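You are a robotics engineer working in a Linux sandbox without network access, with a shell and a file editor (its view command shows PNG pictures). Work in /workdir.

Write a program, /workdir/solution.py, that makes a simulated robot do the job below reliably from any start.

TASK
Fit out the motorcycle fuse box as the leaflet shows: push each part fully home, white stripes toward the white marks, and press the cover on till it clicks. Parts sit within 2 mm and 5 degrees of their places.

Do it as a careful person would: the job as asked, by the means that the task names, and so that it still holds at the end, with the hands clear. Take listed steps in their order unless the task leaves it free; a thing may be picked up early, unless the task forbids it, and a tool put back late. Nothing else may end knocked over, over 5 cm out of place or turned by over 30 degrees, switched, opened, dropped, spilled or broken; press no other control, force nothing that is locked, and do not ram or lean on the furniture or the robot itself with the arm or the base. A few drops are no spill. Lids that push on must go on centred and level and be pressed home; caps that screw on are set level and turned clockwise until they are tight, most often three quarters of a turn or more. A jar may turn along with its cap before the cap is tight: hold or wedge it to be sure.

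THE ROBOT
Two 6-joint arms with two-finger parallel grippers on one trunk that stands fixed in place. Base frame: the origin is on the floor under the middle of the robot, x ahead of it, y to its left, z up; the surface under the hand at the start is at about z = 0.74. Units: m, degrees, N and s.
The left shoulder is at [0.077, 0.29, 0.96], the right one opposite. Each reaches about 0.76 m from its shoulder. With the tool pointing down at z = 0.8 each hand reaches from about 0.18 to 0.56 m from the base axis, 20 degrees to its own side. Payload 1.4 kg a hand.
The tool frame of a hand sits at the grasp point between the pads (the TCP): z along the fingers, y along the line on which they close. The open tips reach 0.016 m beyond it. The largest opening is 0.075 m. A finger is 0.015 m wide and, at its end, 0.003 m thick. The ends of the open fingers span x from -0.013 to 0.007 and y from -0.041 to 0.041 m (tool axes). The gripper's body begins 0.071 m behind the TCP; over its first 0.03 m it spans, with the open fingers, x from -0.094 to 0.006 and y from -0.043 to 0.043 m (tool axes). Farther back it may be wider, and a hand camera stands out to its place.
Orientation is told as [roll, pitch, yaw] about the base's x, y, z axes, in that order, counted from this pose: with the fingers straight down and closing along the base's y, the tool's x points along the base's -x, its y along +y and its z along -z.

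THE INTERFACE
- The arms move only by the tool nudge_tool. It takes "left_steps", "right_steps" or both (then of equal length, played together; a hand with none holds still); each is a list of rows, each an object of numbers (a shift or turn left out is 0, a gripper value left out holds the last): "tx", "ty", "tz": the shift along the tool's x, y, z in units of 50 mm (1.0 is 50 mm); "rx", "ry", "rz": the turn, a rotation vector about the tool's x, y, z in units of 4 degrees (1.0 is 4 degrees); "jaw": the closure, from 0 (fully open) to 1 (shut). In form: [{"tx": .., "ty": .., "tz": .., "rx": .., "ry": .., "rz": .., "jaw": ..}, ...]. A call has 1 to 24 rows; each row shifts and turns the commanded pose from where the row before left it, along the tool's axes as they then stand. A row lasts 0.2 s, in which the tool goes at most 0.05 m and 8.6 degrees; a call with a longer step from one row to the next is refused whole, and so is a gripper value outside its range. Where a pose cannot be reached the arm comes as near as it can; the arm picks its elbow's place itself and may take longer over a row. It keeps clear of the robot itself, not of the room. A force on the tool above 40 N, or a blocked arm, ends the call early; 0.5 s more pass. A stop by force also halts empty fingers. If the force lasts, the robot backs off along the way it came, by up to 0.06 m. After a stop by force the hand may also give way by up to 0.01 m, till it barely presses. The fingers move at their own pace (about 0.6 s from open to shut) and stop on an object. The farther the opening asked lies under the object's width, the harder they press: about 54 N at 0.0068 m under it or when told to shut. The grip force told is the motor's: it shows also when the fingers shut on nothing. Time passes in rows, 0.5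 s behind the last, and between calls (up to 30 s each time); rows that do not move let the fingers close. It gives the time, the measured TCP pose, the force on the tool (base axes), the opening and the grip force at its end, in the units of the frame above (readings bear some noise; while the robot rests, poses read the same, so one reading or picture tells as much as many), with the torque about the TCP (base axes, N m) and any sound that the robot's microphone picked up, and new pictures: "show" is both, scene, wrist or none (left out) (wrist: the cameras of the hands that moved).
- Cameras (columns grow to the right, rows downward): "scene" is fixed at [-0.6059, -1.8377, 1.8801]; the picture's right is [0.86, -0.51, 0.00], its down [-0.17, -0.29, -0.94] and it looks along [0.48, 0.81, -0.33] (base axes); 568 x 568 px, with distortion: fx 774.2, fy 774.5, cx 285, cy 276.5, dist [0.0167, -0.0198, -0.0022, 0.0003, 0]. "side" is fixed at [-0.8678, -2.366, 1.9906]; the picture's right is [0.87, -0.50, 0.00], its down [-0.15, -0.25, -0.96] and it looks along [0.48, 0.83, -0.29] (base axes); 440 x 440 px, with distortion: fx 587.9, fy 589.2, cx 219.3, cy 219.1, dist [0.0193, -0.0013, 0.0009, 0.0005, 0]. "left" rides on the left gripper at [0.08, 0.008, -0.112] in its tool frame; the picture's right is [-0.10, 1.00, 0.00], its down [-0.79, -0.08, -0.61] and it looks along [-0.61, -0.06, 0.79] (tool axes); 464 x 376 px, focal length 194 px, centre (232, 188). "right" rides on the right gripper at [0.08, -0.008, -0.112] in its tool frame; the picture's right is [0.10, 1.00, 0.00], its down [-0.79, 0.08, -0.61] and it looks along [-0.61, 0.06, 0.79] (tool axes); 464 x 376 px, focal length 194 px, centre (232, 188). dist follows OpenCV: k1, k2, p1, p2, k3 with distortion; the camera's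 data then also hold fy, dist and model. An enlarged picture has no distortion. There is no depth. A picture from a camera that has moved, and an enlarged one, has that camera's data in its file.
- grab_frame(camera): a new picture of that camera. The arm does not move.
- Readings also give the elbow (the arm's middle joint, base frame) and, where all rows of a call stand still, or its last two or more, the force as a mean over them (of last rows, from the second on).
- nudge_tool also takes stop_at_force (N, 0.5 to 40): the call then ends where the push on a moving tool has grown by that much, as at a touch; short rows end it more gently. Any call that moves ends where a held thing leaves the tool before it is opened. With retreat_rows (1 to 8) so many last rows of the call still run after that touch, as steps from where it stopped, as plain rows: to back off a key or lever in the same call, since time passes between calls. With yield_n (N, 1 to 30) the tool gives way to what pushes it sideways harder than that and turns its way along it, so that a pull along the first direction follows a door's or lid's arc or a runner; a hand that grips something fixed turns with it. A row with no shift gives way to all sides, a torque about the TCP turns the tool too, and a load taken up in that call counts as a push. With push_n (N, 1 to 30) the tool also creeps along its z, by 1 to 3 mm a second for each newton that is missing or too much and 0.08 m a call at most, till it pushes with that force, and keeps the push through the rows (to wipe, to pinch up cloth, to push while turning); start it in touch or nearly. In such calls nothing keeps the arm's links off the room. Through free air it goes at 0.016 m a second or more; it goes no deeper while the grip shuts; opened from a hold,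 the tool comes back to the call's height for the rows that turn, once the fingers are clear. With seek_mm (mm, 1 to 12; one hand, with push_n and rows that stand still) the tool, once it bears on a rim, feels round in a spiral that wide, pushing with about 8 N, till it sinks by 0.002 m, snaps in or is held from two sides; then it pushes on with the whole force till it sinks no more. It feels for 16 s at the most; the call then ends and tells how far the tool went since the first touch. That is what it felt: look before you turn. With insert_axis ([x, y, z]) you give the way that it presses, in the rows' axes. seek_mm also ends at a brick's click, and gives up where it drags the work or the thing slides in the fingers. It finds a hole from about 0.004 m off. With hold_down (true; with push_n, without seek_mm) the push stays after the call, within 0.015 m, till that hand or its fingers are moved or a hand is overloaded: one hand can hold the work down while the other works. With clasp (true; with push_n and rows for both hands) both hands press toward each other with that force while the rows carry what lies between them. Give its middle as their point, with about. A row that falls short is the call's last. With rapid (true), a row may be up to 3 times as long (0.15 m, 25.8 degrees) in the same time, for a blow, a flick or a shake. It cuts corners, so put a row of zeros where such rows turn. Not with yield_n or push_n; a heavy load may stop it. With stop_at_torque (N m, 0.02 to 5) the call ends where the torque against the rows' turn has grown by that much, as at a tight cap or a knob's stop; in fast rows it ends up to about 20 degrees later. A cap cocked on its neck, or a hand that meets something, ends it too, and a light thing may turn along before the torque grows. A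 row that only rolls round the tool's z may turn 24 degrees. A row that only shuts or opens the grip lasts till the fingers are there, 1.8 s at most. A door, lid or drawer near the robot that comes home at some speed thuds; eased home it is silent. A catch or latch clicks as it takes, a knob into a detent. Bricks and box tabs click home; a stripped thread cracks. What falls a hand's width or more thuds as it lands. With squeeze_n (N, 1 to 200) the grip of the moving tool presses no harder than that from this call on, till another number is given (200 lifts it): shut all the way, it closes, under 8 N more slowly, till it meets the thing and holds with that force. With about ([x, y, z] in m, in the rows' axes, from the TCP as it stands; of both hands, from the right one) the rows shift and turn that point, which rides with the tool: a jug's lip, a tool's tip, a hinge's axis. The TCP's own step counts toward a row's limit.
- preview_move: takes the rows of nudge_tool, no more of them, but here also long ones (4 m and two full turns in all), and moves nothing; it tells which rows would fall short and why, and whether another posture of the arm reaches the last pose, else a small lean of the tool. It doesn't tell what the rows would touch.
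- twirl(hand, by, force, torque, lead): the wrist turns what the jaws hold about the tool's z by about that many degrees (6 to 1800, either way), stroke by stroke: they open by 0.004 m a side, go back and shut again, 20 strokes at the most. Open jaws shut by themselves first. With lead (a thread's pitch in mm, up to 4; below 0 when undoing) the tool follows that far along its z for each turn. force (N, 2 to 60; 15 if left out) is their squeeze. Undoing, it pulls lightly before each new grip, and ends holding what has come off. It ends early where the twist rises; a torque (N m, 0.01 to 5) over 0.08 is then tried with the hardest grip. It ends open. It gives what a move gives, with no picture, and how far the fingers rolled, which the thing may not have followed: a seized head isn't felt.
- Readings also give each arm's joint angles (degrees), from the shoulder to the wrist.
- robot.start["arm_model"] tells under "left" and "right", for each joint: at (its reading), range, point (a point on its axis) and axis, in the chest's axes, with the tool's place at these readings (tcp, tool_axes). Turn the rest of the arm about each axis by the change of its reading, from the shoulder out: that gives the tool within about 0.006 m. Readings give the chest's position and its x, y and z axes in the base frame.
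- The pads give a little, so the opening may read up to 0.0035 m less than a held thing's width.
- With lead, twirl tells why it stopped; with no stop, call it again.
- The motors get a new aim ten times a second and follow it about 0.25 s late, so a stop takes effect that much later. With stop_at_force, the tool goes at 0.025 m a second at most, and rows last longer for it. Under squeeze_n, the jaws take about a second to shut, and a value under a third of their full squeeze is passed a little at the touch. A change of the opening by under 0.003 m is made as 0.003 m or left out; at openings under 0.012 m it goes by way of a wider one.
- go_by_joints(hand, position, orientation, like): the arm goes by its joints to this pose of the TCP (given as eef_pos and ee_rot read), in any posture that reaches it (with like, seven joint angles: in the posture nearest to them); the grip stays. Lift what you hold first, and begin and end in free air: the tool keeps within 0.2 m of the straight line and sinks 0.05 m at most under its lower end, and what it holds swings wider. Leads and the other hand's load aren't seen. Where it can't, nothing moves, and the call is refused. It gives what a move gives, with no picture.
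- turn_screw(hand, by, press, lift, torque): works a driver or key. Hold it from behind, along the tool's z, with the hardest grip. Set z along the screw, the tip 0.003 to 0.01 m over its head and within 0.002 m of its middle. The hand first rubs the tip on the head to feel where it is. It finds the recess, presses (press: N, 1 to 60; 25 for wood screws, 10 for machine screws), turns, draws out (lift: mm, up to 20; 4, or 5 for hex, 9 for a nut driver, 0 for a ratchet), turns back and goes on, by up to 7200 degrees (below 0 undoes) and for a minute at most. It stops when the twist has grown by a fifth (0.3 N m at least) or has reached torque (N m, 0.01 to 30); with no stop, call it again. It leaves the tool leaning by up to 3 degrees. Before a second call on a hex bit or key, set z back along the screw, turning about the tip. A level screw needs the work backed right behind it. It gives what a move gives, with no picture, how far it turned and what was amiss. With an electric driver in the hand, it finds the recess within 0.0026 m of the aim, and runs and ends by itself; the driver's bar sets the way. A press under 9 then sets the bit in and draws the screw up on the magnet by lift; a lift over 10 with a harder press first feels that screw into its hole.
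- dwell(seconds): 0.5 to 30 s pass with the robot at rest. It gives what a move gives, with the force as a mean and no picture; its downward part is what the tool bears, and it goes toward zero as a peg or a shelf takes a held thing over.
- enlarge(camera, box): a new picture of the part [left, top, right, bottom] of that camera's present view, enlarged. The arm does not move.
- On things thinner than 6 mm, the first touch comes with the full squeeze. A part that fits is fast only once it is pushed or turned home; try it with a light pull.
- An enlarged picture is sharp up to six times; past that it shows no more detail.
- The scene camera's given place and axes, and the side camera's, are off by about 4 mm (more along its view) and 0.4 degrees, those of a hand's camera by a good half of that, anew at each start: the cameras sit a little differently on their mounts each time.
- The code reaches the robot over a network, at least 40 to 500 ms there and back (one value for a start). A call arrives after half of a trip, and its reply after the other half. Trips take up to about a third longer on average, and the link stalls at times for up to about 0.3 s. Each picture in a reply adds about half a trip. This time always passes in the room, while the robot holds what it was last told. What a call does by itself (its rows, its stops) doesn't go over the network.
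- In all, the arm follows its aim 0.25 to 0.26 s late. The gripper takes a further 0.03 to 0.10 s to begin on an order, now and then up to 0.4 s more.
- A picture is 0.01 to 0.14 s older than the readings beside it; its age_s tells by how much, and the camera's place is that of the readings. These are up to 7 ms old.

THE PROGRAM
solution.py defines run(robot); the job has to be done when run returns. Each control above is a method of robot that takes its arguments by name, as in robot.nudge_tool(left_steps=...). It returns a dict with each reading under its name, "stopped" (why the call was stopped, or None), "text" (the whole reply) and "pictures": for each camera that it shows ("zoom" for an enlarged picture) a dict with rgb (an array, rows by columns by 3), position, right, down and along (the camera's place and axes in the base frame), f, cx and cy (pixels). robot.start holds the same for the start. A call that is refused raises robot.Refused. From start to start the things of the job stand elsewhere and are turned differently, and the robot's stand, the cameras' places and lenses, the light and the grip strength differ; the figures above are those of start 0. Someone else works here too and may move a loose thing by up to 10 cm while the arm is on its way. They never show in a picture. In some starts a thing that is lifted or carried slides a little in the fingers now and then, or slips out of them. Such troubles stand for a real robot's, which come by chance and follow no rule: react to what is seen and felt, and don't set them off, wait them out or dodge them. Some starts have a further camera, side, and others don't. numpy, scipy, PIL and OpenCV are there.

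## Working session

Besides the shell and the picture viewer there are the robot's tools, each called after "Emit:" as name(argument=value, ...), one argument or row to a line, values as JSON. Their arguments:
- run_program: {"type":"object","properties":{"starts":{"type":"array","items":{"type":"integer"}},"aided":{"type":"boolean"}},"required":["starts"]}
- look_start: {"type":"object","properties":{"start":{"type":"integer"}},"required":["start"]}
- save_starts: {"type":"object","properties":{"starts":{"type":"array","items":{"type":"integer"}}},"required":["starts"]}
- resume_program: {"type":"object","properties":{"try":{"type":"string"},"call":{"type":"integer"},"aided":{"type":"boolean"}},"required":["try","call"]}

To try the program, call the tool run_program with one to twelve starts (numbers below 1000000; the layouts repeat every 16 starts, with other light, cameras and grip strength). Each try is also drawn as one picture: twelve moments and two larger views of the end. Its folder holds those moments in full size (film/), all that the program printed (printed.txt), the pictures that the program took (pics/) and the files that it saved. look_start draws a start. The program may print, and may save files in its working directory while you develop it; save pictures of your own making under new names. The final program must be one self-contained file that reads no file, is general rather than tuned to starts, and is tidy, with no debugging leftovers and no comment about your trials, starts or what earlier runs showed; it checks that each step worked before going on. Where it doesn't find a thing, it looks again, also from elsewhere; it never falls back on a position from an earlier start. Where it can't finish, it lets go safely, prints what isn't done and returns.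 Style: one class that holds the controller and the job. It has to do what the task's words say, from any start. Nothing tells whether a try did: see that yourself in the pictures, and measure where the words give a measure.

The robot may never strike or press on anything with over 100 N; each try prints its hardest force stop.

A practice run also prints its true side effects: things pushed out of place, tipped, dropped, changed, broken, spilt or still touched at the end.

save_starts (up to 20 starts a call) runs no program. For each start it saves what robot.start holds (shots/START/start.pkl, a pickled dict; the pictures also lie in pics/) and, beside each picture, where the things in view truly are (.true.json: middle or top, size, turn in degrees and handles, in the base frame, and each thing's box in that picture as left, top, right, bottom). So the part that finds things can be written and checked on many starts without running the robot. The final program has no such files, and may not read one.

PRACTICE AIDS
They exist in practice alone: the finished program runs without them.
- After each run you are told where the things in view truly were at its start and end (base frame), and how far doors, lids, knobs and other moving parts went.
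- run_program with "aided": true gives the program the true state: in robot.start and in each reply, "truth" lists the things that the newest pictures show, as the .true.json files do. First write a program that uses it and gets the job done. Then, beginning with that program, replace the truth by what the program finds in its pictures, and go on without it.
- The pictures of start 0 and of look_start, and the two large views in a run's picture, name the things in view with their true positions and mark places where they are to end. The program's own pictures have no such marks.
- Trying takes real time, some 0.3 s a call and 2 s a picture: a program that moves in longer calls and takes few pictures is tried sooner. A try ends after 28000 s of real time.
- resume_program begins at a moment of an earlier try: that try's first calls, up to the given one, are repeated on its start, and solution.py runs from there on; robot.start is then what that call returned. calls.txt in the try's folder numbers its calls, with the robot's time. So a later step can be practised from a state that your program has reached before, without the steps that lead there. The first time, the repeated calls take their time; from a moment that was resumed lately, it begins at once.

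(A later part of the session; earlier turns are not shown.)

```bash
cd /workdir; sed -n 235,330p runs/041_start156/trace.txt | cut -c1-220
```

```text
  bear 18 [-6 3 18] [-1.7 -0.7 0.3 2.2 -1.5]
  call 589  ['heard: snap'] [-5 2 20] 27.0
  bear 22 [-5 2 20] [-2.7 0 -4 2.5 -1.4]
  bear 3 [2 -1 3] [-1.9 -2 0.7 1.9 -1.6]
  d119 place_o s0.78 n138 [0.4 -0.3 0.9 0.8 -1.7 -0.4]
  d120 place_o s0.84 n110 [0.2 1.6 -1.4 -0.3 0.3 -0.1]
  over [-0.4 -0.1 1.1 0.6 -1.4 -0.4]
> seat fan relay HOME ['heard: snap']
## call 594 flasher t=963 cpu=110
  d121 find flasher [501 53] s0.44 e0 s0.42 e-7 s0.32 e-10 n157 up [0.1 0 1] z3 True 4s
  d122 find flasher [767 -148] s0.31 e-17 s0.30 e-19 s0.27 e-22 n124 up [0.3 0.9 0.1] z5 True 3s
  d123 find flasher [365 56] s0.22 e-13 s0.16 e-21 s0.16 e-22 n142 up [0.9 0.2 -0.3] z-6 False 2s
  d124 find flasher [780 286] s0.59 e7 s0.50 e0 s0.46 e-2 n60 up [0.6 0.8 -0.2] z1 True 3s
!! TROUBLE @678 flasher it is out of reach fit/fetch/move
  d125 find flasher [811 284] s0.38 e3 s0.42 e-1 s0.41 e-2 n75 up [0.4 0.9 -0.2] z3 True 3s
  d126 find flasher [724 118] s0.46 e-1 s0.42 e-6 s0.42 e-7 n106 up [0.9 -0.5 0] z4 True 4s
  d127 find flasher [413 54] s0.19 e-25 s0.17 e-28 s0.16 e-29 n168 up [-0.1 0.9 -0.4] z-12 False 5s
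  d128 find flasher [455 -78] s0.36 e3 s0.32 e-11 s0.29 e-14 n143 up [0.8 0.5 -0.3] z-7 False 5s
  d129 find flasher [383 123] s0.04 e-35 s0.03 e-39 s0.03 e-42 n155 up [1 0 0] z-1 False 3s
  d130 find flasher [417 100] s0.04 e-33 s0.03 e-34 s0.03 e-35 n145 up [1 0 0] z2 False 3s
  d131 find flasher [804 328] s0.05 e-37 s0.04 e-38 s0.04 e-39 n154 up [0.5 -0.9 0] z2 False 3s
  d132 find flasher [748 -141] s0.50 e4 s0.28 e-14 s0.31 e-15 n76 up [0.5 -0.8 -0.3] z-4 True 4s
  d133 find flasher [507 54] s0.40 e-4 s0.36 e-11 s0.29 e-14 n157 up [0.1 0 1] z5 True 4s
!! TROUBLE @806 flasher it was not found fit/fetch/find
  d134 find flasher [819 284] s0.46 e4 s0.41 e0 s0.39 e-1 n79 up [0.9 0.4 -0.2] z-1 True 2s
  d135 find flasher [272 29] s0.18 e-23 s0.14 e-30 s0.15 e-30 n159 up [1 0.1 0.1] z-0 False 3s
  d136 find flasher [806 -142] s0.21 e-25 s0.23 e-26 s0.19 e-31 n161 up [0.5 -0.9 0] z3 True 3s
!! TROUBLE @916 flasher it was not found fit/fetch/find
  d137 find flasher [845 292] s0.35 e-6 s0.30 e-11 s0.32 e-14 n165 up [0.5 0.5 -0.8] z13 True 13s
  d138 find flasher [845 292] s0.44 e-1 s0.41 e-6 s0.34 e-8 n99 up [0 1 0] z9 False 2s
  d139 find flasher [794 294] s0.16 e-11 s0.15 e-15 s0.15 e-16 n104 up [0.5 0.9 0.1] z-1 False 3s
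  d140 find flasher [588 57] s0.26 e-21 s0.23 e-22 s0.27 e-26 n154 up [0.9 -0.4 0] z-4 True 4s
  d141 find flasher [751 -153] s0.13 e-27 s0.25 e-28 s0.21 e-29 n140 up [0.7 -0.8 0] z-5 False 4s
  d142 find flasher [511 53] s0.37 e-2 s0.37 e-3 s0.38 e-4 n141 up [0.8 0.6 0] z-3 True 2s
!! TROUBLE @1037 flasher it was not found fit/fetch/find
  d143 find flasher [814 285] s0.41 e0 s0.40 e-2 s0.40 e-2 n87 up [0 1 -0.2] z1 True 2s
  d144 find flasher [803 -144] s0.21 e-25 s0.24 e-26 s0.20 e-31 n163 up [0.5 -0.9 -0.1] z3 True 3s
  d145 find flasher [757 -145] s0.35 e-12 s0.34 e-13 s0.30 e-14 n98 up [0.9 0.3 0.2] z9 True 4s
  d146 find flasher [377 -16] s0.24 e-7 s0.26 e-17 s0.18 e-28 n148 up [1 0 0] z-0 False 2s
  d147 find flasher [358 12] s0.19 e-22 s0.19 e-25 s0.19 e-25 n143 up [0.9 -0.5 0] z-0 False 3s
!! TROUBLE @1159 flasher it was not found fit/fetch/find
  d148 find flasher [817 284] s0.45 e4 s0.41 e0 s0.39 e-2 n80 up [0.8 0.5 -0.2] z2 True 4s
  d149 find flasher [274 26] s0.16 e-26 s0.14 e-27 s0.15 e-28 n160 up [1 0.1 0.1] z-1 False 3s
  d150 find flasher [764 -145] s0.42 e-1 s0.28 e-15 s0.32 e-16 n89 up [-1 0 -0.3] z1 True 3s
!! TROUBLE @1270 flasher it was not found fit/fetch/find
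  d151 find flasher [812 284] s0.48 e5 s0.42 e1 s0.41 e-2 n75 up [0.7 0.7 -0.2] z1 True 3s
  d152 find flasher [505 53] s0.44 e-1 s0.43 e-8 s0.29 e-11 n159 up [0.1 0 1] z1 True 3s
  d153 find flasher [750 -146] s0.38 e-8 s0.36 e-12 s0.30 e-13 n101 up [0.3 1 0.1] z7 True 4s
!! TROUBLE @1379 flasher it was not found fit/fetch/find
  d154 find flasher [819 294] s0.21 e-16 s0.21 e-26 s0.21 e-27 n152 up [0.8 0.5 -0.3] z-12 False 3s
  d155 find flasher [792 283] s0.89 e3 s0.50 e-3 s0.07 e-12 n8 up [0 0 -1] z-8 True 2s
  d156 find flasher [505 54] s0.41 e-3 s0.45 e-5 s0.31 e-11 n158 up [0.1 0 1] z4 True 3s
  d157 find flasher [806 -141] s0.22 e-23 s0.23 e-27 s0.20 e-32 n159 up [0.4 -0.9 0] z3 True 4s
!! TROUBLE @1496 flasher it was not found fit/fetch/find
  d158 find flasher [851 283] s0.30 e-16 s0.29 e-17 s0.23 e-24 n171 up [0.7 0.7 0] z11 False 2s
  d159 find flasher [787 285] s0.31 e2 s0.20 e-1 s0.59 e-1 n52 up [-0.6 -0.8 0.2] z1 True 2s
  d160 find flasher [600 35] s0.38 e-8 s0.35 e-10 s0.23 e-11 n108 up [1 -0.1 -0.1] z-1 True 4s
  d161 find flasher [724 192] s0.24 e-22 s0.21 e-25 s0.22 e-26 n125 up [0.7 0.7 0] z4 True 3s
  d162 find flasher [800 -143] s0.33 e-8 s0.32 e-8 s0.28 e-14 n87 up [-0.5 -0.9 0] z6 True 3s
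!! TROUBLE @1608 flasher it was not found fit/fetch/find
  d163 find flasher [816 285] s0.45 e4 s0.39 e0 s0.40 e0 n81 up [0.9 0.4 -0.2] z-0 True 2s
  d164 find flasher [506 53] s0.46 e-3 s0.40 e-4 s0.30 e-12 n164 up [0.3 -0.3 0.9] z-8 True 3s
  d165 find flasher [800 -145] s0.42 e-6 s0.31 e-8 s0.31 e-9 n78 up [0 1 0.1] z4 True 3s
!! TROUBLE @1717 flasher it was not found fit/fetch/find
## call 1719 red fuse t=2909 cpu=337
> pick_up @1724 red fuse left c[1 0 0] z[0 -1 -0.1] a37 p[ 0 14  8] 0.9 [399 209 741]
  d166 track s0.03 n153 [-0.2 -0.3 0 0 0 0.1]
!! TROUBLE @1727 red fuse the part is not where it was fit/fetch/move/pick_up/come_down_on/track
  d167 find red fuse [341 157] s0.95 e49 s0.58 e14 s0.35 e-9 n99 up [0 1 0] z-0 True 1s
> pick_up @1735 red fuse left c[-1 0 0] z[0 -1 0] a21 p[ 0 14  0] 3.1 [337 153 742]
  d168 track s0.91 n143 [-0.1 -0.9 0.7 -0.6 0.1 -0.2]
  d169 track s0.89 n144 [0 -0.1 -0.5 -0.2 0.1 0]
  settle [-0.8 -0.7 6.9] [-1.6 0.2 -0.3] [-0.3 -0.3 -0.2]
  d170 shut at [0.1 -1.8 -0.3 0.1 -0.1 -0.2] [0 0 4] 17.4
  d171 check_g s0.88 n123 [0.8 -1.5 -0.6 -0.4 0.2 0]
> hand_over @1749 left c[-1 0 0] z[0 -1 0] a32 p[ 2 12  0] -> c[0 1 0] z[0.4 0 -0.9] a70 p[-2  0 21] 2.3
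  d172 check_g s0.87 n126 [1.4 -0.7 -0.5 0.3 -0.1 0.1]
  d173 track s0.78 n77 [1.7 -1 1.3 -0.6 -0.3 0.7]
  d174 track s0.85 n77 [-1.5 1.2 -0.8 0.3 -0.1 -0.1]
  settle [0.6 -4.4 4.5] [-0.3 -1.6 -1.1] [0.8 0.3 0.3]
  settle [0.3 0.1 1.7] [-0.2 0 -0.1]
  settle [-0.2 0 -0.1]
  d175 shut at [-0.1 -0.1 0 0.1 0.1 0.2] [-1 -1 1] 4.3
  d176 check_g s0.83 n52 [0.7 -0.7 0.3 -0.5 0.9 0.1]
> insert @1768 right c[0 1 0] z[0.4 0 -0.9] a84 p[-2  0 20] 0.7 [34 59 -32 44 -10 34]
  d177 place_o s0.78 n43 [-0.8 -0.2 -0.7 0.4 -0.1 1.4]
  d178 place_o s0.95 n69 [0.4 -0.1 -0.1 0.8 -0.3 -0.4]
  over [-3.7 -1.9 29.2 0.5 0.1 0.7]
  settle [1.8 -0.3 1.6] [0.5 0.6 -1.4] [0.6 0.6 -0.4] [0.6 0.6 -0.4] [-0.4 0.2 -0.9]
  d179 place_o s0.78 n44 [-0.3 0.2 -0.4 0 0.3 1.9]
  d180 place_o s0.91 n67 [-0.3 -0.7 -0.3 0.7 -0.1 -1.6]
  over [-1.2 0.2 8.3 0.3 0.2 0.2]
  settle [-1.1 0 -1] [-2.7 -1.2 -0.9] [-0.6 -0.3 1]
  d181 place_o s0.72 n46 [-0.4 -0.1 -0.5 0 -0.2 1.2]
  d182 place_o s0.92 n68 [0.5 -0.1 -0.3 -0.1 -0.1 -1.2]
  over [-0.5 -0.3 9.5 0.3 -0.2 0.1]
```

```bash
cd /workdir; cat dev/mo.py; python dev/mo.py 3 500 runs/041_start156/d121_*.jpg runs/041_start156/d133_*.jpg runs/041_start156/d142_*.jpg runs/041_start156/d152_*.jpg runs/041_start156/d164_*.jpg runs/041_start156/d015_*.jpg; grep -n "flasher" runs/039_start140/trace.txt | cut -c1-200 | head -20; grep -n flasher runs/041_start156/trace.txt | head -5 | cut -c1-200
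```

```text
import sys,cv2,numpy as np,glob
# usage: mo.py ncols cellwidth files...
n=int(sys.argv[1]);w=int(sys.argv[2]);fs=sys.argv[3:]
ims=[cv2.imread(f) for f in fs]
h=int(max(i.shape[0]*w/i.shape[1] for i in ims))
rows=(len(ims)+n-1)//n
M=np.zeros((rows*h,n*w,3),np.uint8)
for k,(f,i) in enumerate(zip(fs,ims)):
    hh=int(i.shape[0]*w/i.shape[1]); j=cv2.resize(i,(w,hh),interpolation=cv2.INTER_AREA if w<i.shape[1] else cv2.INTER_CUBIC)
    cv2.putText(j,f.split('/')[-1][:-4],(3,13),0,0.45,(0,255,255),1)
    M[k//n*h:k//n*h+hh,k%n*w:k%n*w+w]=j
cv2.imwrite('/workdir/dev/out/a.png',M)
22:  d022 find flasher [803 -141] s0.23 e-21 s0.24 e-26 s0.15 e-27 n159 up [0.4 -0.9 0] z2 True 10s
23:  d023 find flasher [714 -317] s0.44 e2 s0.43 e-2 s0.40 e-5 n143 up [-0.1 -0.3 0.9] z-21 True 27s
24:  d024 find flasher [714 -317] s0.45 e-4 s0.42 e-5 s0.42 e-7 n147 up [0.8 -0.3 0.5] z6 True 21s
25:  d025 find flasher [714 -317] s0.45 e-1 s0.41 e-8 s0.39 e-9 n126 up [0.7 0.6 0.3] z-0 True 25s
37:  d037 find flasher [738 -143] s0.43 e-5 s0.35 e-15 s0.32 e-15 n156 up [-0.3 -0.9 -0.2] z17 True 5s
38:  d038 find flasher [812 339] s0.12 e-26 s0.13 e-26 s0.13 e-27 n143 up [0.5 -0.9 0.1] z10 False 3s
217:  d121 find flasher [829 -148] s0.59 e8 s0.13 e-10 s0.30 e-11 n76 up [-0.1 -1 -0.1] z10 True 3s
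265:## call 666 flasher t=1081 cpu=220
267:  d146 find flasher [810 -146] s0.23 e-22 s0.24 e-26 s0.20 e-31 n159 up [0.5 -0.9 0] z3 True 2s
268:  d147 find flasher [837 -201] s0.26 e-23 s0.27 e-23 s0.25 e-25 n167 up [0.6 0.8 0] z9 False 3s
269:  d148 find flasher [837 -201] s0.23 e-19 s0.26 e-20 s0.25 e-21 n155 up [-0.9 0.4 -0.1] z15 False 2s
270:  d149 find flasher [789 -167] s0.25 e-23 s0.24 e-24 s0.24 e-26 n153 up [0.5 -0.9 -0.1] z-2 False 2s
273:  d152 find flasher [775 -139] s0.21 e-14 s0.21 e-22 s0.19 e-24 n148 up [1 -0.1 -0.1] z6 True 3s
274:  d153 find flasher [504 57] s0.84 e47 s0.53 e8 s0.52 e5 n168 up [0.2 -1 0] z-0 True 3s
275:> pick_up @734 flasher left c[-1 -0.2 0] z[-0.2 0.9 0.3] a158 p[  3 -18   5] 2.1 [490 54 755]
310:> seat flasher HOME ['heard: snap']
15:  d015 find flasher [800 324] s0.22 e-24 s0.13 e-24 s0.18 e-25 n158 up [0.6 -0.8 -0.1] z2 False 9s
203:  d101 find flasher [831 -148] s0.32 e-8 s0.35 e-9 s0.32 e-11 n74 up [0.5 0.8 -0.2] z-4 True 3s
243:## call 594 flasher t=963 cpu=110
244:  d121 find flasher [501 53] s0.44 e0 s0.42 e-7 s0.32 e-10 n157 up [0.1 0 1] z3 True 4s
245:  d122 find flasher [767 -148] s0.31 e-17 s0.30 e-19 s0.27 e-22 n124 up [0.3 0.9 0.1] z5 True 3s
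```

View /workdir/dev/out/a.png

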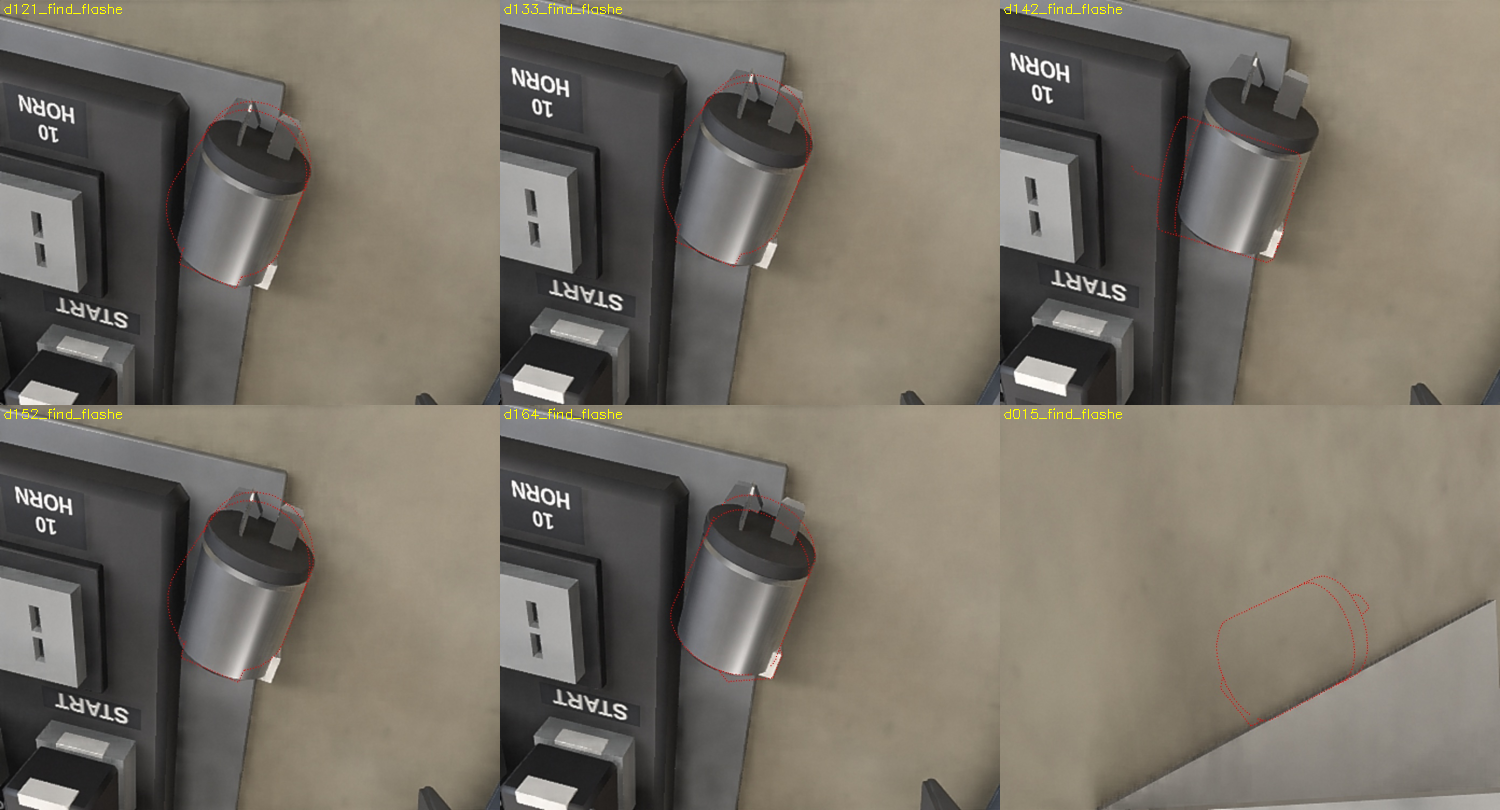

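```bash
cd /workdir; cat src/j_survey.py src/j_track.py
```

```text
    # ------------------------------------------------------------ finding the loose things

    def overlook(self, point, distances, earlier=()):
        """Takes a camera to where it sees a point from above, and from another side than the earlier views."""
        hand = self.hands[int(point[1] < 0)]
        self.park(self.other(hand))
        poses = self.viewpoints(hand, point, distances)
        eyes = (poses @ hand.eye)[:, :3, 3]
        ways = unit(eyes - point)
        merit = (np.minimum(ways[:, 2], 0.92) - 0.2 * self.strain(hand, poses) - np.linalg.norm(eyes - point, axis=1)
                 - 0.05 * np.abs(self.links_for(hand, poses) - hand.links).max(axis=1))
        for view in earlier:
            merit += np.minimum(np.linalg.norm(ways - unit(view.camera[:3, 3] - point), axis=1), 0.7)
        things = self.things(*self.hands) + self.furniture
        clear = (poses[k] for k in np.argsort(-merit)[:300] if poses[k, 2, 3] > TABLE + 0.09
                 and not hidden_by(things, eyes[k], np.array([point + 0.02 * unit(eyes[k] - point)]))[0])
        return hand if self.go_to_first(hand, clear, 0.075) else None

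    def on_table(self, points):
        """Which points lie over the working part of the table, before the leaflet."""
        x, y = np.moveaxis(apply(inverse(self.box.pose), points)[..., :2], -1, 0)
        behind, aside = np.moveaxis(apply(inverse(self.leaflet.pose), points)[..., :2], -1, 0)
        return (points[..., 0] > 0.22) & (np.abs(y) < 0.55) & (x < 0.29) & ((behind < 0) | (np.abs(aside) > 0.21))

    def over_box(self, points):
        return (np.abs(apply(inverse(self.box.pose), points)[..., :2]) < (0.085, 0.105)).all(axis=-1)

    def loose(self):
        """The things that lie about on the table, the large ones first."""
        things = [thing for thing in self.holders + self.parts if not thing.home and not self.holder_of(thing)]
        return sorted(things, key=lambda thing: (thing.kind == "flasher", -thing.shape.radius))

    def forget(self, thing):
        if self.place_of(thing) is not None:
            thing.last_seen = np.r_[apply(self.place_of(thing), thing.middle)[:2], TABLE]
        thing.pose = None

    def leads(self, view, thing):
        """Places where a view shows the thing's paint, in a patch wide enough, that no known thing explains."""
        grey = thing.paint in GREYS
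        known = [other for other in self.holders + self.parts if grey or other.paint == thing.paint]
        known = [other for other in known + [self.leaflet] + [self.box] * grey if other is not thing]
        covers = [(other.shape, other.pose) for other in known if other.pose is not None]
        covered = silhouettes(view, covers + view.hands + self.furniture[2:]).astype(np.uint8)
        shown = painted(view, thing.paint) & (cv2.dilate(covered, np.ones((3, 3))) == 0)
        sizes, step = np.sort(np.ptp(thing.body, axis=0)), 1.5 * MM
        ground = np.stack(np.broadcast_arrays(np.arange(0.2, 0.86, step)[:, None], np.arange(-0.68, 0.62, step),
                                              TABLE + 0.7 * sizes[0]), axis=-1)
        pixels, depths = project(view, ground)
        shown = sample(shown.astype(np.float32), pixels / 2 - 0.25) * (inside(view, pixels) & (abs(depths - 0.28) < 0.23))
        window = int(min(0.7 * sizes[1], 0.06) / step)
        count, labels = cv2.connectedComponents(np.uint8(cv2.blur(shown, (window, window)) > (0.72 if grey else 0.5)))
        patches = sorted((ground[labels == k] for k in range(1, count)), key=len, reverse=True)
        points = [patch.mean(axis=0) for patch in patches if len(patch) < 3 * sizes[1] * sizes[2] / step ** 2]
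        if grey:
            return [point for point in points if self.on_table(point) and not self.over_box(point)]
        pairs = [(at_height(view, project(view, point)[0], ON_BOX), point) for point in points if self.on_table(point)]
        return [point for high, low in pairs for point in [high] * int(self.over_box(high)) + [low]]

    def guesses(self, thing, view, point, at_rest):
        """Poses in which a thing would show at a point: lying on what is there, or else turned any way."""
        pixel, levels = project(view, point)[0], [0]
        for under, level in [(self.box, 22), (self.box, SOCKET_TOP)] + [(holder, 16) for holder in self.holders]:
            if under.pose is not None and under is not thing:
                local = apply(inverse(under.pose), at_height(view, pixel, TABLE + (level + 10) * MM))
                levels += [level] * bool((np.abs(local[:2]) < under.shape.corners[:, :2].max(axis=0)).all())
        if at_rest:
            yaws = np.arange(0, 360, 30 if thing.kind == "flasher" else 15) * DEG
            ups = resting_axes(thing) + [EZ] * (thing.kind in ("diode", *KEYED))
            rests = [(resting(thing, up, yaw), level) for up in ups for yaw in yaws for level in levels]
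            rests += [(pose(turn(yaw * EZ)), level) for yaw in yaws for level in levels[1:]]
        else:
            rests = [(pose(rotation, -(thing.shape.corners @ rotation[2]).min() * EZ), levels[-1] / 2)
                     for rotation in TURNS[:900]]
        middles = [apply(rest, thing.middle) for rest, _ in rests]
        return [shifted(rest, at_height(view, pixel, TABLE + level * MM + middle[2]) - middle)
                for (rest, level), middle in zip(rests, middles)]

    def search(self, thing, view, point):
        """Unlike fits of a thing that shows near a point, the best first."""
        points = [lead for lead in self.leads(view, thing) if np.linalg.norm(lead - point) < 0.6 * thing.shape.radius + 0.012]
        point, fits = (points or [point])[0], []
        reach = (0.25 * thing.shape.radius + 7 * MM) * view.f / np.linalg.norm(point - view.camera[:3, 3])
        for at_rest in (True, False):
            prior = belief((8, 8, 3), 15 if thing.kind == "flasher" else (3, 3, 10)) if at_rest else belief(10, 15)
            if thing.large:
                prior = belief(8, (6, 3, 10)) if self.over_box(point) else belief((8, 8, 0.4), (0.2, 0.2, 10))
            found = sorted((slide_search(thing.shape, place, view, reach, 4)
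                            for place in self.guesses(thing, view, point, at_rest)), key=lambda f: -f[0])
            fits += [fit_edges(thing.shape, place, [view], prior, reaches=(12, 8, 6, 4, 3, 2, 2), spacing=4)
                     for _, place in found[:12 if at_rest else 24]]
            fits.append(best_roll(thing, max(fits, key=evidence), view, prior))
            fits.sort(key=evidence, reverse=True)
            if (fits[0].support > (0.55 if thing.kind == "flasher" else 0.72) or thing.large
                    or not (points or self.over_box(point))):
                break
        return [fit for k, fit in enumerate(fits) if not any(alike(thing, fit.pose, other.pose) for other in fits[:k])]

    def believable(self, thing, fit, view):
        """Whether a fit shows enough of a thing, at a place where it can be."""
        on_box = self.over_box(apply(fit.pose, thing.middle))
        fixed = [self.box] + [part for part in self.parts if part.home]
        fixed = [(other.shape, other.pose) for other in fixed if on_box and thing.kind != "cover"]
        return (fit.count > (85 if thing.large and not on_box else 45) and shows_paint(view, thing, fit.pose)
                and fit.support > LEAST_SUPPORT.get(thing.paint, 0.64) and room(thing.shape, fit.pose, fixed)[0] > -6 * MM
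                and apply(fit.pose, thing.shape.corners)[:, 2].min() > TABLE - 7 * MM)

    def examine(self, thing, point):
        """Looks at a thing from near by, and from other sides till it is plain how it lies. Tells if it was there."""
        views, rivals, sightings, needed = [], [], 0, 1
        for _ in range(3):
            hand = self.overlook(point, (0.27, 0.33) if thing.large else (0.19, 0.24), views)
            if not hand:
                break
            view = self.look(hand, point, 0.4 if thing.large and not views else 2 * thing.shape.radius + 0.07)
            view.blockers = self.things(thing)
            views.append(view)
            if rivals:
                fits = [(total, self.refit(thing, fit.pose, view, belief(2, 3), 5 * MM)) for total, fit in rivals[:4]]
            else:
                fits = [(0, fit) for fit in self.search(thing, view, point)]
            fits = sorted(((total + evidence(fit), fit) for total, fit in fits), key=lambda f: -f[0])
            total, best = fits[0]
            if self.believable(thing, best, view):
                rivals, point, sightings = fits, apply(best.pose, thing.middle), sightings + 1
                needed = 2 if self.over_box(point) else 1
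                if sightings >= needed and (len(fits) == 1 or total - fits[1][0] > 4 + 0.03 * best.count):
                    break
            elif not rivals and not any(np.linalg.norm(lead - point) < 0.06 for lead in self.leads(view, thing)):
                break
        if sightings >= needed:
            thing.pose = rivals[0][1].pose
        return sightings >= needed

    def review(self, view, refuted):
        """Checks the loose things that a wide view should show, and follows up its leads to missing ones."""
        for thing in self.loose():
            if thing.pose is not None:
                view.blockers = self.things(thing, *self.hands) + view.hands
                middle = apply(thing.pose, thing.middle)
                pixel, depth = project(view, middle)
                if 0 < depth < 0.4 and inside(view, pixel, 12) and not hidden_by(view.blockers, view.camera[:3, 3], middle[None])[0]:
                    fit = self.refit(thing, thing.pose, view, belief(2, 2), 6 * MM)
                    if fit.support < 0.4 and not self.examine(thing, middle):
                        self.forget(thing)
        for thing in self.loose():
            for point in self.leads(view, thing)[:4] if thing.pose is None else ():
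                if not any(kind == thing.kind + thing.paint and np.linalg.norm(point - place) < 0.02 for kind, place in refuted):
                    if self.examine(thing, point):
                        break
                    refuted.append((thing.kind + thing.paint, point))

    def survey(self, near, wanted=None):
        """Looks over the table patch by patch, from a point outward, till one thing or all of them are found."""
        cells = np.array(list(itertools.product(np.arange(0.25, 0.84, 0.025), np.arange(-0.6, 0.55, 0.025), [TABLE + 5 * MM])))
        cells = cells[self.on_table(cells) & ~self.over_box(cells)]
        distances, refuted = np.linalg.norm(cells[:, None] - cells, axis=2), []
        unseen = 1 / (1 + (np.linalg.norm(cells - near, axis=1) / (0.06 if wanted else 0.3)) ** 2)
        point = near
        for _ in range(24):
            unseen[np.linalg.norm(cells - point, axis=1) < 0.04] = 0
            hand = self.overlook(point, (0.27, 0.33), self.glances[-2:] if wanted and wanted.pose is None else ())
            if hand:
                view = self.look(hand, point, 0.38)
                pixels, depths = project(view, cells)
                hidden = hidden_by(self.things(), view.camera[:3, 3], cells)
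                unseen[inside(view, pixels, 16) & (depths < 0.45) & ~hidden] = 0
                self.glances.append(Record(camera=view.camera))
                self.review(view, refuted)
            if not unseen.any() or all(thing.pose is not None for thing in ([wanted] if wanted else self.loose())):
                return
            point = cells[(np.exp(-(distances / 0.1) ** 2) @ unseen * (unseen > 0)).argmax()]

    def search_box(self, part):
        """Looks for a part on the box, where its paint may not stand out, round the spot where it was lost."""
        for reach, count in ((0, 1), (0.02, 6), (0.04, 12), (0.06, 18)):
            for angle in np.arange(count) * 2 * np.pi / count:
                point = np.r_[part.last_seen[:2], ON_BOX + part.middle[2]] + reach * turn(angle * EZ) @ EX
                if self.over_box(point) and self.examine(part, point):
                    return

    # ------------------------------------------------------------ measuring parts

    def close_up(self, hand, part, place, margin=0.045):
        view = self.look(hand, apply(place, part.shape.middle), 2 * part.shape.radius + margin)
        view.blockers = self.things(part)
        return view

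    def refit(self, part, place, view, prior, doubt, starts=None):
        """Fits a part that lies within doubt metres of a pose, across the line of sight."""
        scale = view.f / np.linalg.norm(place[:3, 3] - view.camera[:3, 3])
        found = sorted((slide_search(part.shape, start, view, doubt * scale, 3) for start in starts or [place]),
                       key=lambda f: -f[0])
        return max((fit_edges(part.shape, start, [view], prior, place, CLOSING_IN, 4)
                    for start in [place] + [start for _, start in found[:4]]), key=evidence)

    def track(self, hand, part, place, prior, doubt, sure=True):
        """The pose of a part that should lie near this one, as a hand's camera sees it unless it is hidden."""
        fit = self.refit(part, place, self.close_up(hand, part, place), prior, doubt)
        if convincing(part, fit):
            return fit.pose
        if sure and fit.count > FEW_EDGES:
            raise Trouble("the part is not where it was")
        return place

    def still_holds(self, hand):
        return self.opening(hand) > max(0.4 * hand.width, hand.width - 5.5 * MM)

    def check_grasp(self, hand):
        """Measures how the part lies in the fingers, where it may have slid or turned."""
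        part, tool = hand.load, self.tool(hand)
        if not self.still_holds(hand):
            raise Trouble("the part has left the fingers")
        place = self.place_of(part)
        view, prior = self.close_up(hand, part, place), belief((2, 0.5, 2), (1.5, 6, 1.5), tool)
        fit = best_roll(part, self.refit(part, place, view, prior, 4 * MM), view, prior)
        if not convincing(part, fit):
            pivot = pose(None, apply(place, part.shape.middle))
            starts = [pivot @ pose(turn(tool[:3, 1] * a * DEG)) @ inverse(pivot) @ place for a in range(-60, 61, 10)]
            fit = self.refit(part, place, view, belief((6, 0.7, 6), (3, 30, 3), tool), 12 * MM, starts)
        if convincing(part, fit):
            hand.grasp = inverse(tool) @ fit.pose
            if apart(place, fit.pose)[1] > 15 * DEG:
                raise Trouble("it lies turned in the fingers")
        return convincing(part, fit)

    def watch(self, hand, part, seat):
        """Puts a hand where its camera sees the part go into this seat, from another side than the first hand."""
        worker = self.other(hand)
        above = shifted(seat, (2 * MM - part.shape.corners[:, 2].min()) * EZ)
        tool = above @ inverse(worker.grasp)
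        point, own = seat[:3, 3] + 0.01 * EZ, (tool @ worker.eye)[:3, 3]
        poses = self.viewpoints(hand, point, (0.19, 0.24))
        poses = poses[np.linalg.norm(poses[:, :3, 3] - tool[:3, 3], axis=1) > 0.06]
        eyes = (poses @ hand.eye)[:, :3, 3]
        things = self.things(part, *self.hands) + [(self.gripper(worker), tool)]
        marks = apply(above, np.vstack([part.shape.corners[::3], part.shape.corners[::5] * (1, 1, 0)]))
        merits = {}
        for eye in eyes:
            key = tuple(np.round(eye, 4))
            if key not in merits:
                way = unit(eye - point)
                merits[key] = (np.linalg.norm(np.cross(way, unit(own - point))) - 2 * abs(way[2] - 0.62)
                               - 2 * hidden_by(things, eye, marks).mean() - 3 * np.linalg.norm(eye - point))
        merit = np.array([merits[tuple(np.round(eye, 4))] for eye in eyes]) - self.strain(hand, poses)
        things += self.furniture + [LOW_AIR, (self.gripper(worker), shifted(tool, RISE * EZ))]
        worker_links = self.links_for(worker, tool)
        free = (place for place in poses[np.argsort(-merit)[:200]]
                if self.clearance(hand, place, things, 0.075) > 20 * MM
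                and self.arms_apart(hand, self.links_for(hand, place), worker_links) > 0.024)
        return self.go_to_first(hand, free, 0.075)

    def place_over_box(self, part, hands, leeway=0.0):
        """Where a part is over the box, up to leeway higher than thought, as cameras see both at once; or None."""
        place, found = self.place_of(part), None
        spread = (1.5, 1.5, 1.5 + leeway / MM)
        info = belief(spread, 1.5)
        for hand in hands:
            if part.kind == "cover":
                view = self.look(hand, apply(place, (-0.06 * EY, 0.06 * EY)), 0.09)
            else:
                view = self.look(hand, place[:3, 3], 2 * part.shape.radius + 0.07)
            view.blockers = self.things(self.box)
            box = fit_edges(self.box.shape, self.box.pose, [view], belief(1.5, 0.2), reaches=(12, 8, 6, 4, 3, 2, 2))
            doubt = 1.2
            if box.support > 0.6 and box.count > 30:
                view.camera, doubt = self.box.pose @ inverse(box.pose) @ view.camera, 0.25
            view.blockers = self.things(part)
            starts = [shifted(place, rise * EZ + slide * place[:3, 1]) for rise in np.arange(0, leeway + MM, 3 * MM)
                      for slide in ((0, -5 * MM, 5 * MM) if part.kind == "cover" else (0,))]
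            fit = self.refit(part, place, view, belief(spread, 2), 3 * MM, starts)
            if convincing(part, fit):
                seen = np.linalg.inv(np.linalg.inv(fit.info) + np.linalg.inv(belief(doubt, 0.4)))
                # Depth is seen badly, and from the hand that holds it the cover's end is much like the box's rim.
                vague = np.zeros((2, 6))
                vague[0, :3] = 1.5 * MM * unit(place[:3, 3] - view.camera[:3, 3])
                vague[1, :3] = 5 * MM * place[:3, 1] * (part.kind == "cover" and hand.load is part and len(hands) > 1)
                seen = np.linalg.inv(np.linalg.inv(seen) + vague.T @ vague)
                info = info + seen
                found = place = nudged(place, np.linalg.solve(info, seen @ twist_to(place, fit.pose)))
        return found

    def measure_over(self, hand, goal, cameras, leeway=0.0):
        """Measures the held part over the box. Gives the twist from a goal to the part."""
        place = self.place_over_box(hand.load, cameras, leeway)
        if place is not None:
            hand.grasp = inverse(self.tool(hand)) @ place
        elif not self.check_grasp(hand):
            raise Trouble("the part is not seen in the fingers")
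        return twist_to(goal, self.place_of(hand.load))
```

```bash
cd /workdir; cat dev/dbg.py; echo ------; cat dev/e20.py; echo -----; cat dev/st.py; ls dev; ls runs/041_start156 | grep -v jpg
```

```text
import sys


# ================= development only
import pickle, time
np.set_printoptions(suppress=True,linewidth=220,formatter={'float':lambda x:'%g'%(round(x,2)+0)})
def tw(a,b):
    t=twist_to(a,b); return np.r_[t[:3]*1000,t[3:]/DEG].round(1)
_n=[0]
def snap(view,items,tag):
    im=cv2.resize(view.rgb.clip(0,255).astype(np.uint8),None,fx=2,fy=2,interpolation=cv2.INTER_CUBIC); bl=view.blockers
    for (body,place),col in zip(items,[(255,0,0),(0,255,0),(0,255,255),(255,0,255)]*5):
        view.blockers=[b for b in bl if b[0] is not body]; l=outline(body,place,view,2.5)
        if l is not None:
            for u,v in np.round((l.pixels+0.5)*2-0.5).astype(int): im[v:v+2,u:u+2]=col
    view.blockers=bl; _n[0]+=1; cv2.imwrite('d%03d_%s.jpg'%(_n[0],tag.replace(' ','_')),im[...,::-1])
TN={'ignition module':'ignition module','diode':'brown diode','flasher':'flasher can','cover':'clear fuse cover'}
def truth_pose(part,t,roll=-115):
    az=(t['yaw']+{'fuse':180,'relay':180,'flasher':90}.get(part.kind,270))*DEG
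    if part.kind=='cover' or t['tilt']<10: R=turn(EZ*(t['yaw']+90)*DEG)
    else:
        a={'fuse':90,'relay':-90,'flasher':roll}.get(part.kind,0)*DEG; u=np.array([np.cos(a),np.sin(a),0])
        z=np.array([np.cos(az),np.sin(az),0]); R=np.array([EZ,np.cross(z,EZ),z]).T@np.array([u,np.cross(EZ,u),EZ])
    return pose(R,np.array(t['centre'])-R@part.shape.middle)

LOG=open('trace.txt','w'); REC=None if 'OFFLINE' in globals() else open('replies.pkl','wb')
def log(*a): print(*a,file=LOG,flush=True)
def seed(c,only=False):
    LAY=pickle.load(open('/workdir/dev/out/layouts.pkl','rb')); T=c.robot.start['truth']
    k=max(range(16),key=lambda k:sum(any(np.linalg.norm(np.array(t['centre'])-u['centre'])<0.003 for u in LAY[k]) for t in T)); L=list(LAY[k])
    if k==0: L.append(dict(name='purple blade fuse',centre=[0.664,-0.16,0.742],yaw=-157.,tilt=88))
    H=[t for t in L if 'holder' in t['name']]; t=[t for t in H if 'fuse' in t['name']]
    b=np.array(t[0]['centre'])+[0.017,-0.28,0] if t else np.array(H[0]['centre'])+[0.007,0.28,0]
    W=c.box.pose@inverse(pose(None,[b[0],b[1],TABLE])); c.W=W
    if only:
        out=[]
        for p in c.parts:
            n=TN.get(p.name,'black relay' if p.kind=='relay' else p.paint+' blade fuse'); t=[t for t in L if t['name']==n]
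            if p.pose is None: out.append(p.name+' MISSING'); continue
            if not t: continue
            e=min((tw(W@truth_pose(p,u)@f,p.pose) for u in t for f in [pose(),pose(turn(np.pi*EZ))][:1+(p.kind not in KEYED)]),key=np.linalg.norm)
            if np.linalg.norm(e[:3])>5 or np.linalg.norm(e[3:])>8: out.append('%s %s'%(p.name,e))
        return out,[h.pose is not None for h in c.holders]
    for t in H: c.furniture.append((shape([block(around(0,t['size'][0]*1000),around(0,t['size'][1]*1000),(-8,8))]),W@pose(turn(EZ*t['yaw']*DEG),t['centre'])))
    0 and c.furniture.append((shape([piece([(x,y,z) for y in (-110,230) for x,z in ((168,0),(230,210),(330,0))])],[(-.96,0,.28)]),c.box.pose))
    for p in c.parts:
        n=TN.get(p.name,'black relay' if p.kind=='relay' else p.paint+' blade fuse'); t=[t for t in L if t['name']==n]
        if t: L.remove(t[0]); p.pose=W@truth_pose(p,t[0])
def desc(h): return 'c%s z%s a%d p%s'%(np.round(h.pose[:3,1],1)+0,np.round(h.pose[:3,2],1)+0,h.area,(h.pose[:3,3]*1000).round().astype(int))
class Proxy:
    def __init__(s,robot): s.r=robot; s.start=robot.start; s.Refused=robot.Refused; s.n=0
    def __getattr__(s,k):
        f=getattr(s.r,k)
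        def g(**a):
            s.n+=1
            if not REC: return f(**a)
            try: r=f(**a)
            except s.Refused as e: pickle.dump((s.n,k,a,str(e)),REC); raise
            q=dict(r); q['pictures']={c:{x:y for x,y in p.items() if x!='rgb'} for c,p in (r.get('pictures') or {}).items()}
            pickle.dump((s.n,k,a,q),REC); REC.flush(); return r
        return g
def checkpoint(c,tag=''):
    st={k:v for k,v in c.__dict__.items() if k!='robot' and not callable(v)}
    st['reading']={k:v for k,v in c.reading.items() if k!='pictures'}; st['_start']=c.robot.start
    caches=[(p,p.seat_holds) for p in c.parts]
    for p,_ in caches: p.seat_holds={}
    pickle.dump(st,open('state_%04d.pkl'%c.robot.n,'wb')); log('## call',c.robot.n,tag)
    for p,v in caches: p.seat_holds=v
def restore(robot,path):
    st=pickle.load(open(path,'rb')); c=FuseBoxFitter.__new__(FuseBoxFitter); c.robot=Proxy(robot); c.robot.start=st.pop('_start'); c.__dict__.update(st)
    c.robot.n=int(path[-8:-4]); return c
def wrap(c,name):
    def deco(f):
        old=getattr(c,name); g=lambda *a,**k: f(old,*a,**k); g.__name__=name; setattr(c,name,g)
    return deco
def trace(c):
    @wrap(c,'refit')
    def _(old,part,place,view,*a,**k):
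        f=old(part,place,view,*a,**k); who=sys._getframe(2).f_code.co_name
        if who=='review' and f.support>0.45: return f
        snap(view,[(part.shape,f.pose)],part.name[:6])
        log('  d%03d'%_n[0],who[:7],'s%.2f n%d'%(f.support,f.count),tw(place,f.pose)); return f
    @wrap(c,'call')
    def _(old,control,**a):
        r=old(control,**a); x={k:v for k,v in a.items() if 'steps' not in k}
        if control=='enlarge':
            if 'heard' in r['text']: log('  heard in look')
            return r
        known=('eef_pos','ee_rot','contact_force','mean force','_torque:','grip_width','finger_force','joint angles','_elbow','chest','clock','stopped','stops so far','joints allow','head pan')
        extra=[l[:150] for l in r['text'].split('\n') if l and not any(k in l[:32] for k in known)]
        if r['stopped'] or extra or 'push_n' in x:
            h=([h for h in c.hands if h.name+'_steps' in a] or c.hands)[0]; st=(r['stopped'] or '')[11:]
            log('  call',c.robot.n,*['%s=%s'%(k[:7],v) for k,v in x.items()],'touch' if 'as much as was asked' in st else st[:160],extra or '',c.force(h).round(0),round(c.opening(h)*1000,1))
        return r
    @wrap(c,'search')
    def _(old,part,view,point):
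        t=time.time(); f=old(part,view,point); snap(view,[(part.shape,f[0].pose)],'find '+part.name[:6]); log('  d%03d find'%_n[0],part.name,(point*1000).round()[:2],*['s%.2f e%d'%(x.support,evidence(x)) for x in f[:3]],'n%d'%f[0].count,'up',f[0].pose[2,:3].round(1),'z%.0f'%(1000*(apply(f[0].pose,part.shape.corners)[:,2].min()-TABLE)),shows_paint(view,part,f[0].pose),'%.0fs'%(time.time()-t)); return f
    @wrap(c,'bear')
    def _(old,hand,force):
        r=old(hand,force); log('  bear',force,c.force(hand).round(0),hand.load and tw(c.box.pose@hand.load.seat,c.place_of(hand.load))[:5]); return r
    @wrap(c,'settle')
    def _(old,hand,goal,*a,**k):
        out=[tw(goal,c.tool(hand))]; cm=c.command
        def command(*a,**k):
            r=cm(*a,**k); out.append(tw(goal,c.tool(hand))); return r
        c.command=command
        try: return old(hand,goal,*a,**k)
        finally: del c.command; log('  settle',*['%s%s'%(t[:3],'R'*int(np.linalg.norm(t[3:])>1.3)) for t in out])
    @wrap(c,'close_on')
    def _(old,hand,part,hold,place):
        t=tw(hold.pose,inverse(place)@c.tool(hand)); F=c.force(hand).round(0)
        try: old(hand,part,hold,place)
        finally: snap(c.close_up(hand,part,place),[(part.shape,place),(c.gripper(hand),c.tool(hand))],'shut'); log('  d%03d shut at'%_n[0],t,F,round(c.opening(hand)*1000,1))
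import sys
------
def steps(c):
    def note(name,show):
        @wrap(c,name)
        def _(old,*a,**k):
            log('>',name,'@%d'%c.robot.n,*show(*a,**k)); return old(*a,**k)
    note('pick_up',lambda p,k:(p.name,k.hand.name,desc(k.hold),round(k.cost,1),(p.pose[:3,3]*1000).round()))
    note('hand_over',lambda h,w:(h.name,desc(hold_at(h.load,inverse(h.grasp),h.width)),'->',desc(w.take),round(w.cost,1)))
    note('insert',lambda h,w:(h.name,desc(hold_at(h.load,inverse(h.grasp),h.width)),round(w.cost,1),(c.links_for(h,w.seat@inverse(h.grasp))/DEG).round()))
    note('lay_down',lambda h,p,o:(h.name,(p[:3,3]*1000).round()))
    note('touch_down',lambda h,p,t,*a:(h.name,p.name,(c.links_for(h,t)/DEG).round()))
    note('put_aside',lambda h:(h.name,))
    note('drag',lambda p,k:(p.name,(p.pose[:3,3]*1000).round(),(k.shift*1000).round()))
    @wrap(c,'allowed')
    def _(old,hand,path):
        r=old(hand,path)
        if not r and sys._getframe(2).f_code.co_name=='insert': log('> push not allowed')
        return r
    @wrap(c,'check_seat')
    def _(old,part,seat,cams):
        old(part,seat,cams); log('> seat',part.name,'HOME' if part.home else 'not home',c.heard)
    @wrap(c,'recover')
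    def _(old,part=None):
        import traceback; e=sys.exc_info(); log('!! TROUBLE @%d'%c.robot.n,part and part.name,str(e[1])[:200],'/'.join(f.name for f in traceback.extract_tb(e[2]) if f.name not in ('_','<lambda>','attempt')))
        old(part)
    @wrap(c,'attempt')
    def _(old,tries,step,*a,**k):
        p=k.get('part')
        if p and p.home and not p.presses: return True
        if p: checkpoint(c,p.name+' t=%d cpu=%d'%(c.reading['clock'],time.process_time()))
        return old(tries,step,*a,**k)
    @wrap(c,'place_over_box')
    def _(old,part,*a):
        r=old(part,*a); log('  over',None if r is None else min((tw(c.box.pose@s,r) for s in seats_of(part)),key=lambda t:abs(t[5]))); return r
def run(robot):
    c=FuseBoxFitter(Proxy(robot)); trace(c); steps(c); c.do_job(); log('## end t=%d cpu=%d'%(c.reading['clock'],time.process_time()))
-----
import sys,os,glob,pickle,time
sys.path.insert(0,'/workdir/dev')
exec(''.join(open(f).read() for f in sorted(glob.glob('/workdir/src/*.py'))))
OFFLINE=1; os.chdir('/workdir/dev/out'); exec(open('/workdir/dev/dbg.py').read()); os.chdir('/workdir')
class Fake:
    start=None; Refused=KeyError
    def preview_move(s,**k): return {'text':''}
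def load(d,n): return restore(Fake(),glob.glob('/workdir/runs/%s*/state_%04d.pkl'%(d,n))[0])
class Stop(BaseException): pass
class Replay:
    Refused=KeyError; start=None
    def __init__(s,d,n,stop=10**9):
        s.d=glob.glob('/workdir/runs/%s*'%d)[0]; s.n=n; s.stop=stop; s.R={}; f=open(s.d+'/replies.pkl','rb')
        while True:
            try: r=pickle.load(f); s.R[r[0]]=r[1:]
            except EOFError: break
        zs=sorted(glob.glob(s.d+'/pics/*_zoom.png'),key=lambda f:int(f.split('/')[-1].split('_')[0])); s.P=dict(zip([n for n in sorted(s.R) if s.R[n][0]=='enlarge'],zs))
    def __getattr__(s,k):
        def g(**a):
            s.n+=1
            if s.n>s.stop or s.n not in s.R or s.R[s.n][0]!=k: raise Stop((s.n,k))
            r=s.R[s.n][2]
            if isinstance(r,str): raise KeyError(r)
            for c,p in r['pictures'].items(): p['rgb']=cv2.imread(s.P[s.n])[...,::-1]
            return r
        return g
def replay(d,n,stop=10**9):
    return restore(Replay(d,n,stop),glob.glob('/workdir/runs/%s*/state_%04d.pkl'%(d,n))[0])
ba.py
base.py
boxm.py
dbg.py
e1.py
e10.py
e11.py
e12.py
e13.py
e14.py
e15.py
e16.py
e17.py
e18.py
e19.py
e2.py
e20.py
e21.py
e22.py
e23.py
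e24.py
e25.py
e3.py
e4.py
e5.py
e6.py
e7.py
e8.py
e9.py
ed.py
h1.py
h2.py
h3.py
h4.py
kin.py
mo.py
mock.py
mont.py
out
p1.py
p2.py
p3.py
p4.py
p5.py
p6.py
p7.py
p8.py
partm.py
seat.py
snaps.py
src_036
src_old1
st.py
sv.py
t1.py
t10.py
t11.py
t12.py
t13.py
t14.py
t15.py
t16.py
t17.py
t18.py
t19.py
t2.py
t20.py
t21.py
t22.py
t23.py
t24.py
t25.py
t26.py
t27.py
t3.py
t30.py
t31.py
t32.py
t33.py
t34.py
t35.py
t36.py
t4.py
t40.py
t41.py
t42.py
t5.py
t50.py
t51.py
t52.py
t53.py
t54.py
t55.py
t56.py
t57.py
t58.py
t59.py
t6.py
t60.py
t61.py
t62.py
t63.py
t64.py
t65.py
t7.py
t8.py
t9.py
u.py
calls.txt
film.png
printed.txt
solution.py
state_0206.pkl
state_0240.pkl
trace.txt
```

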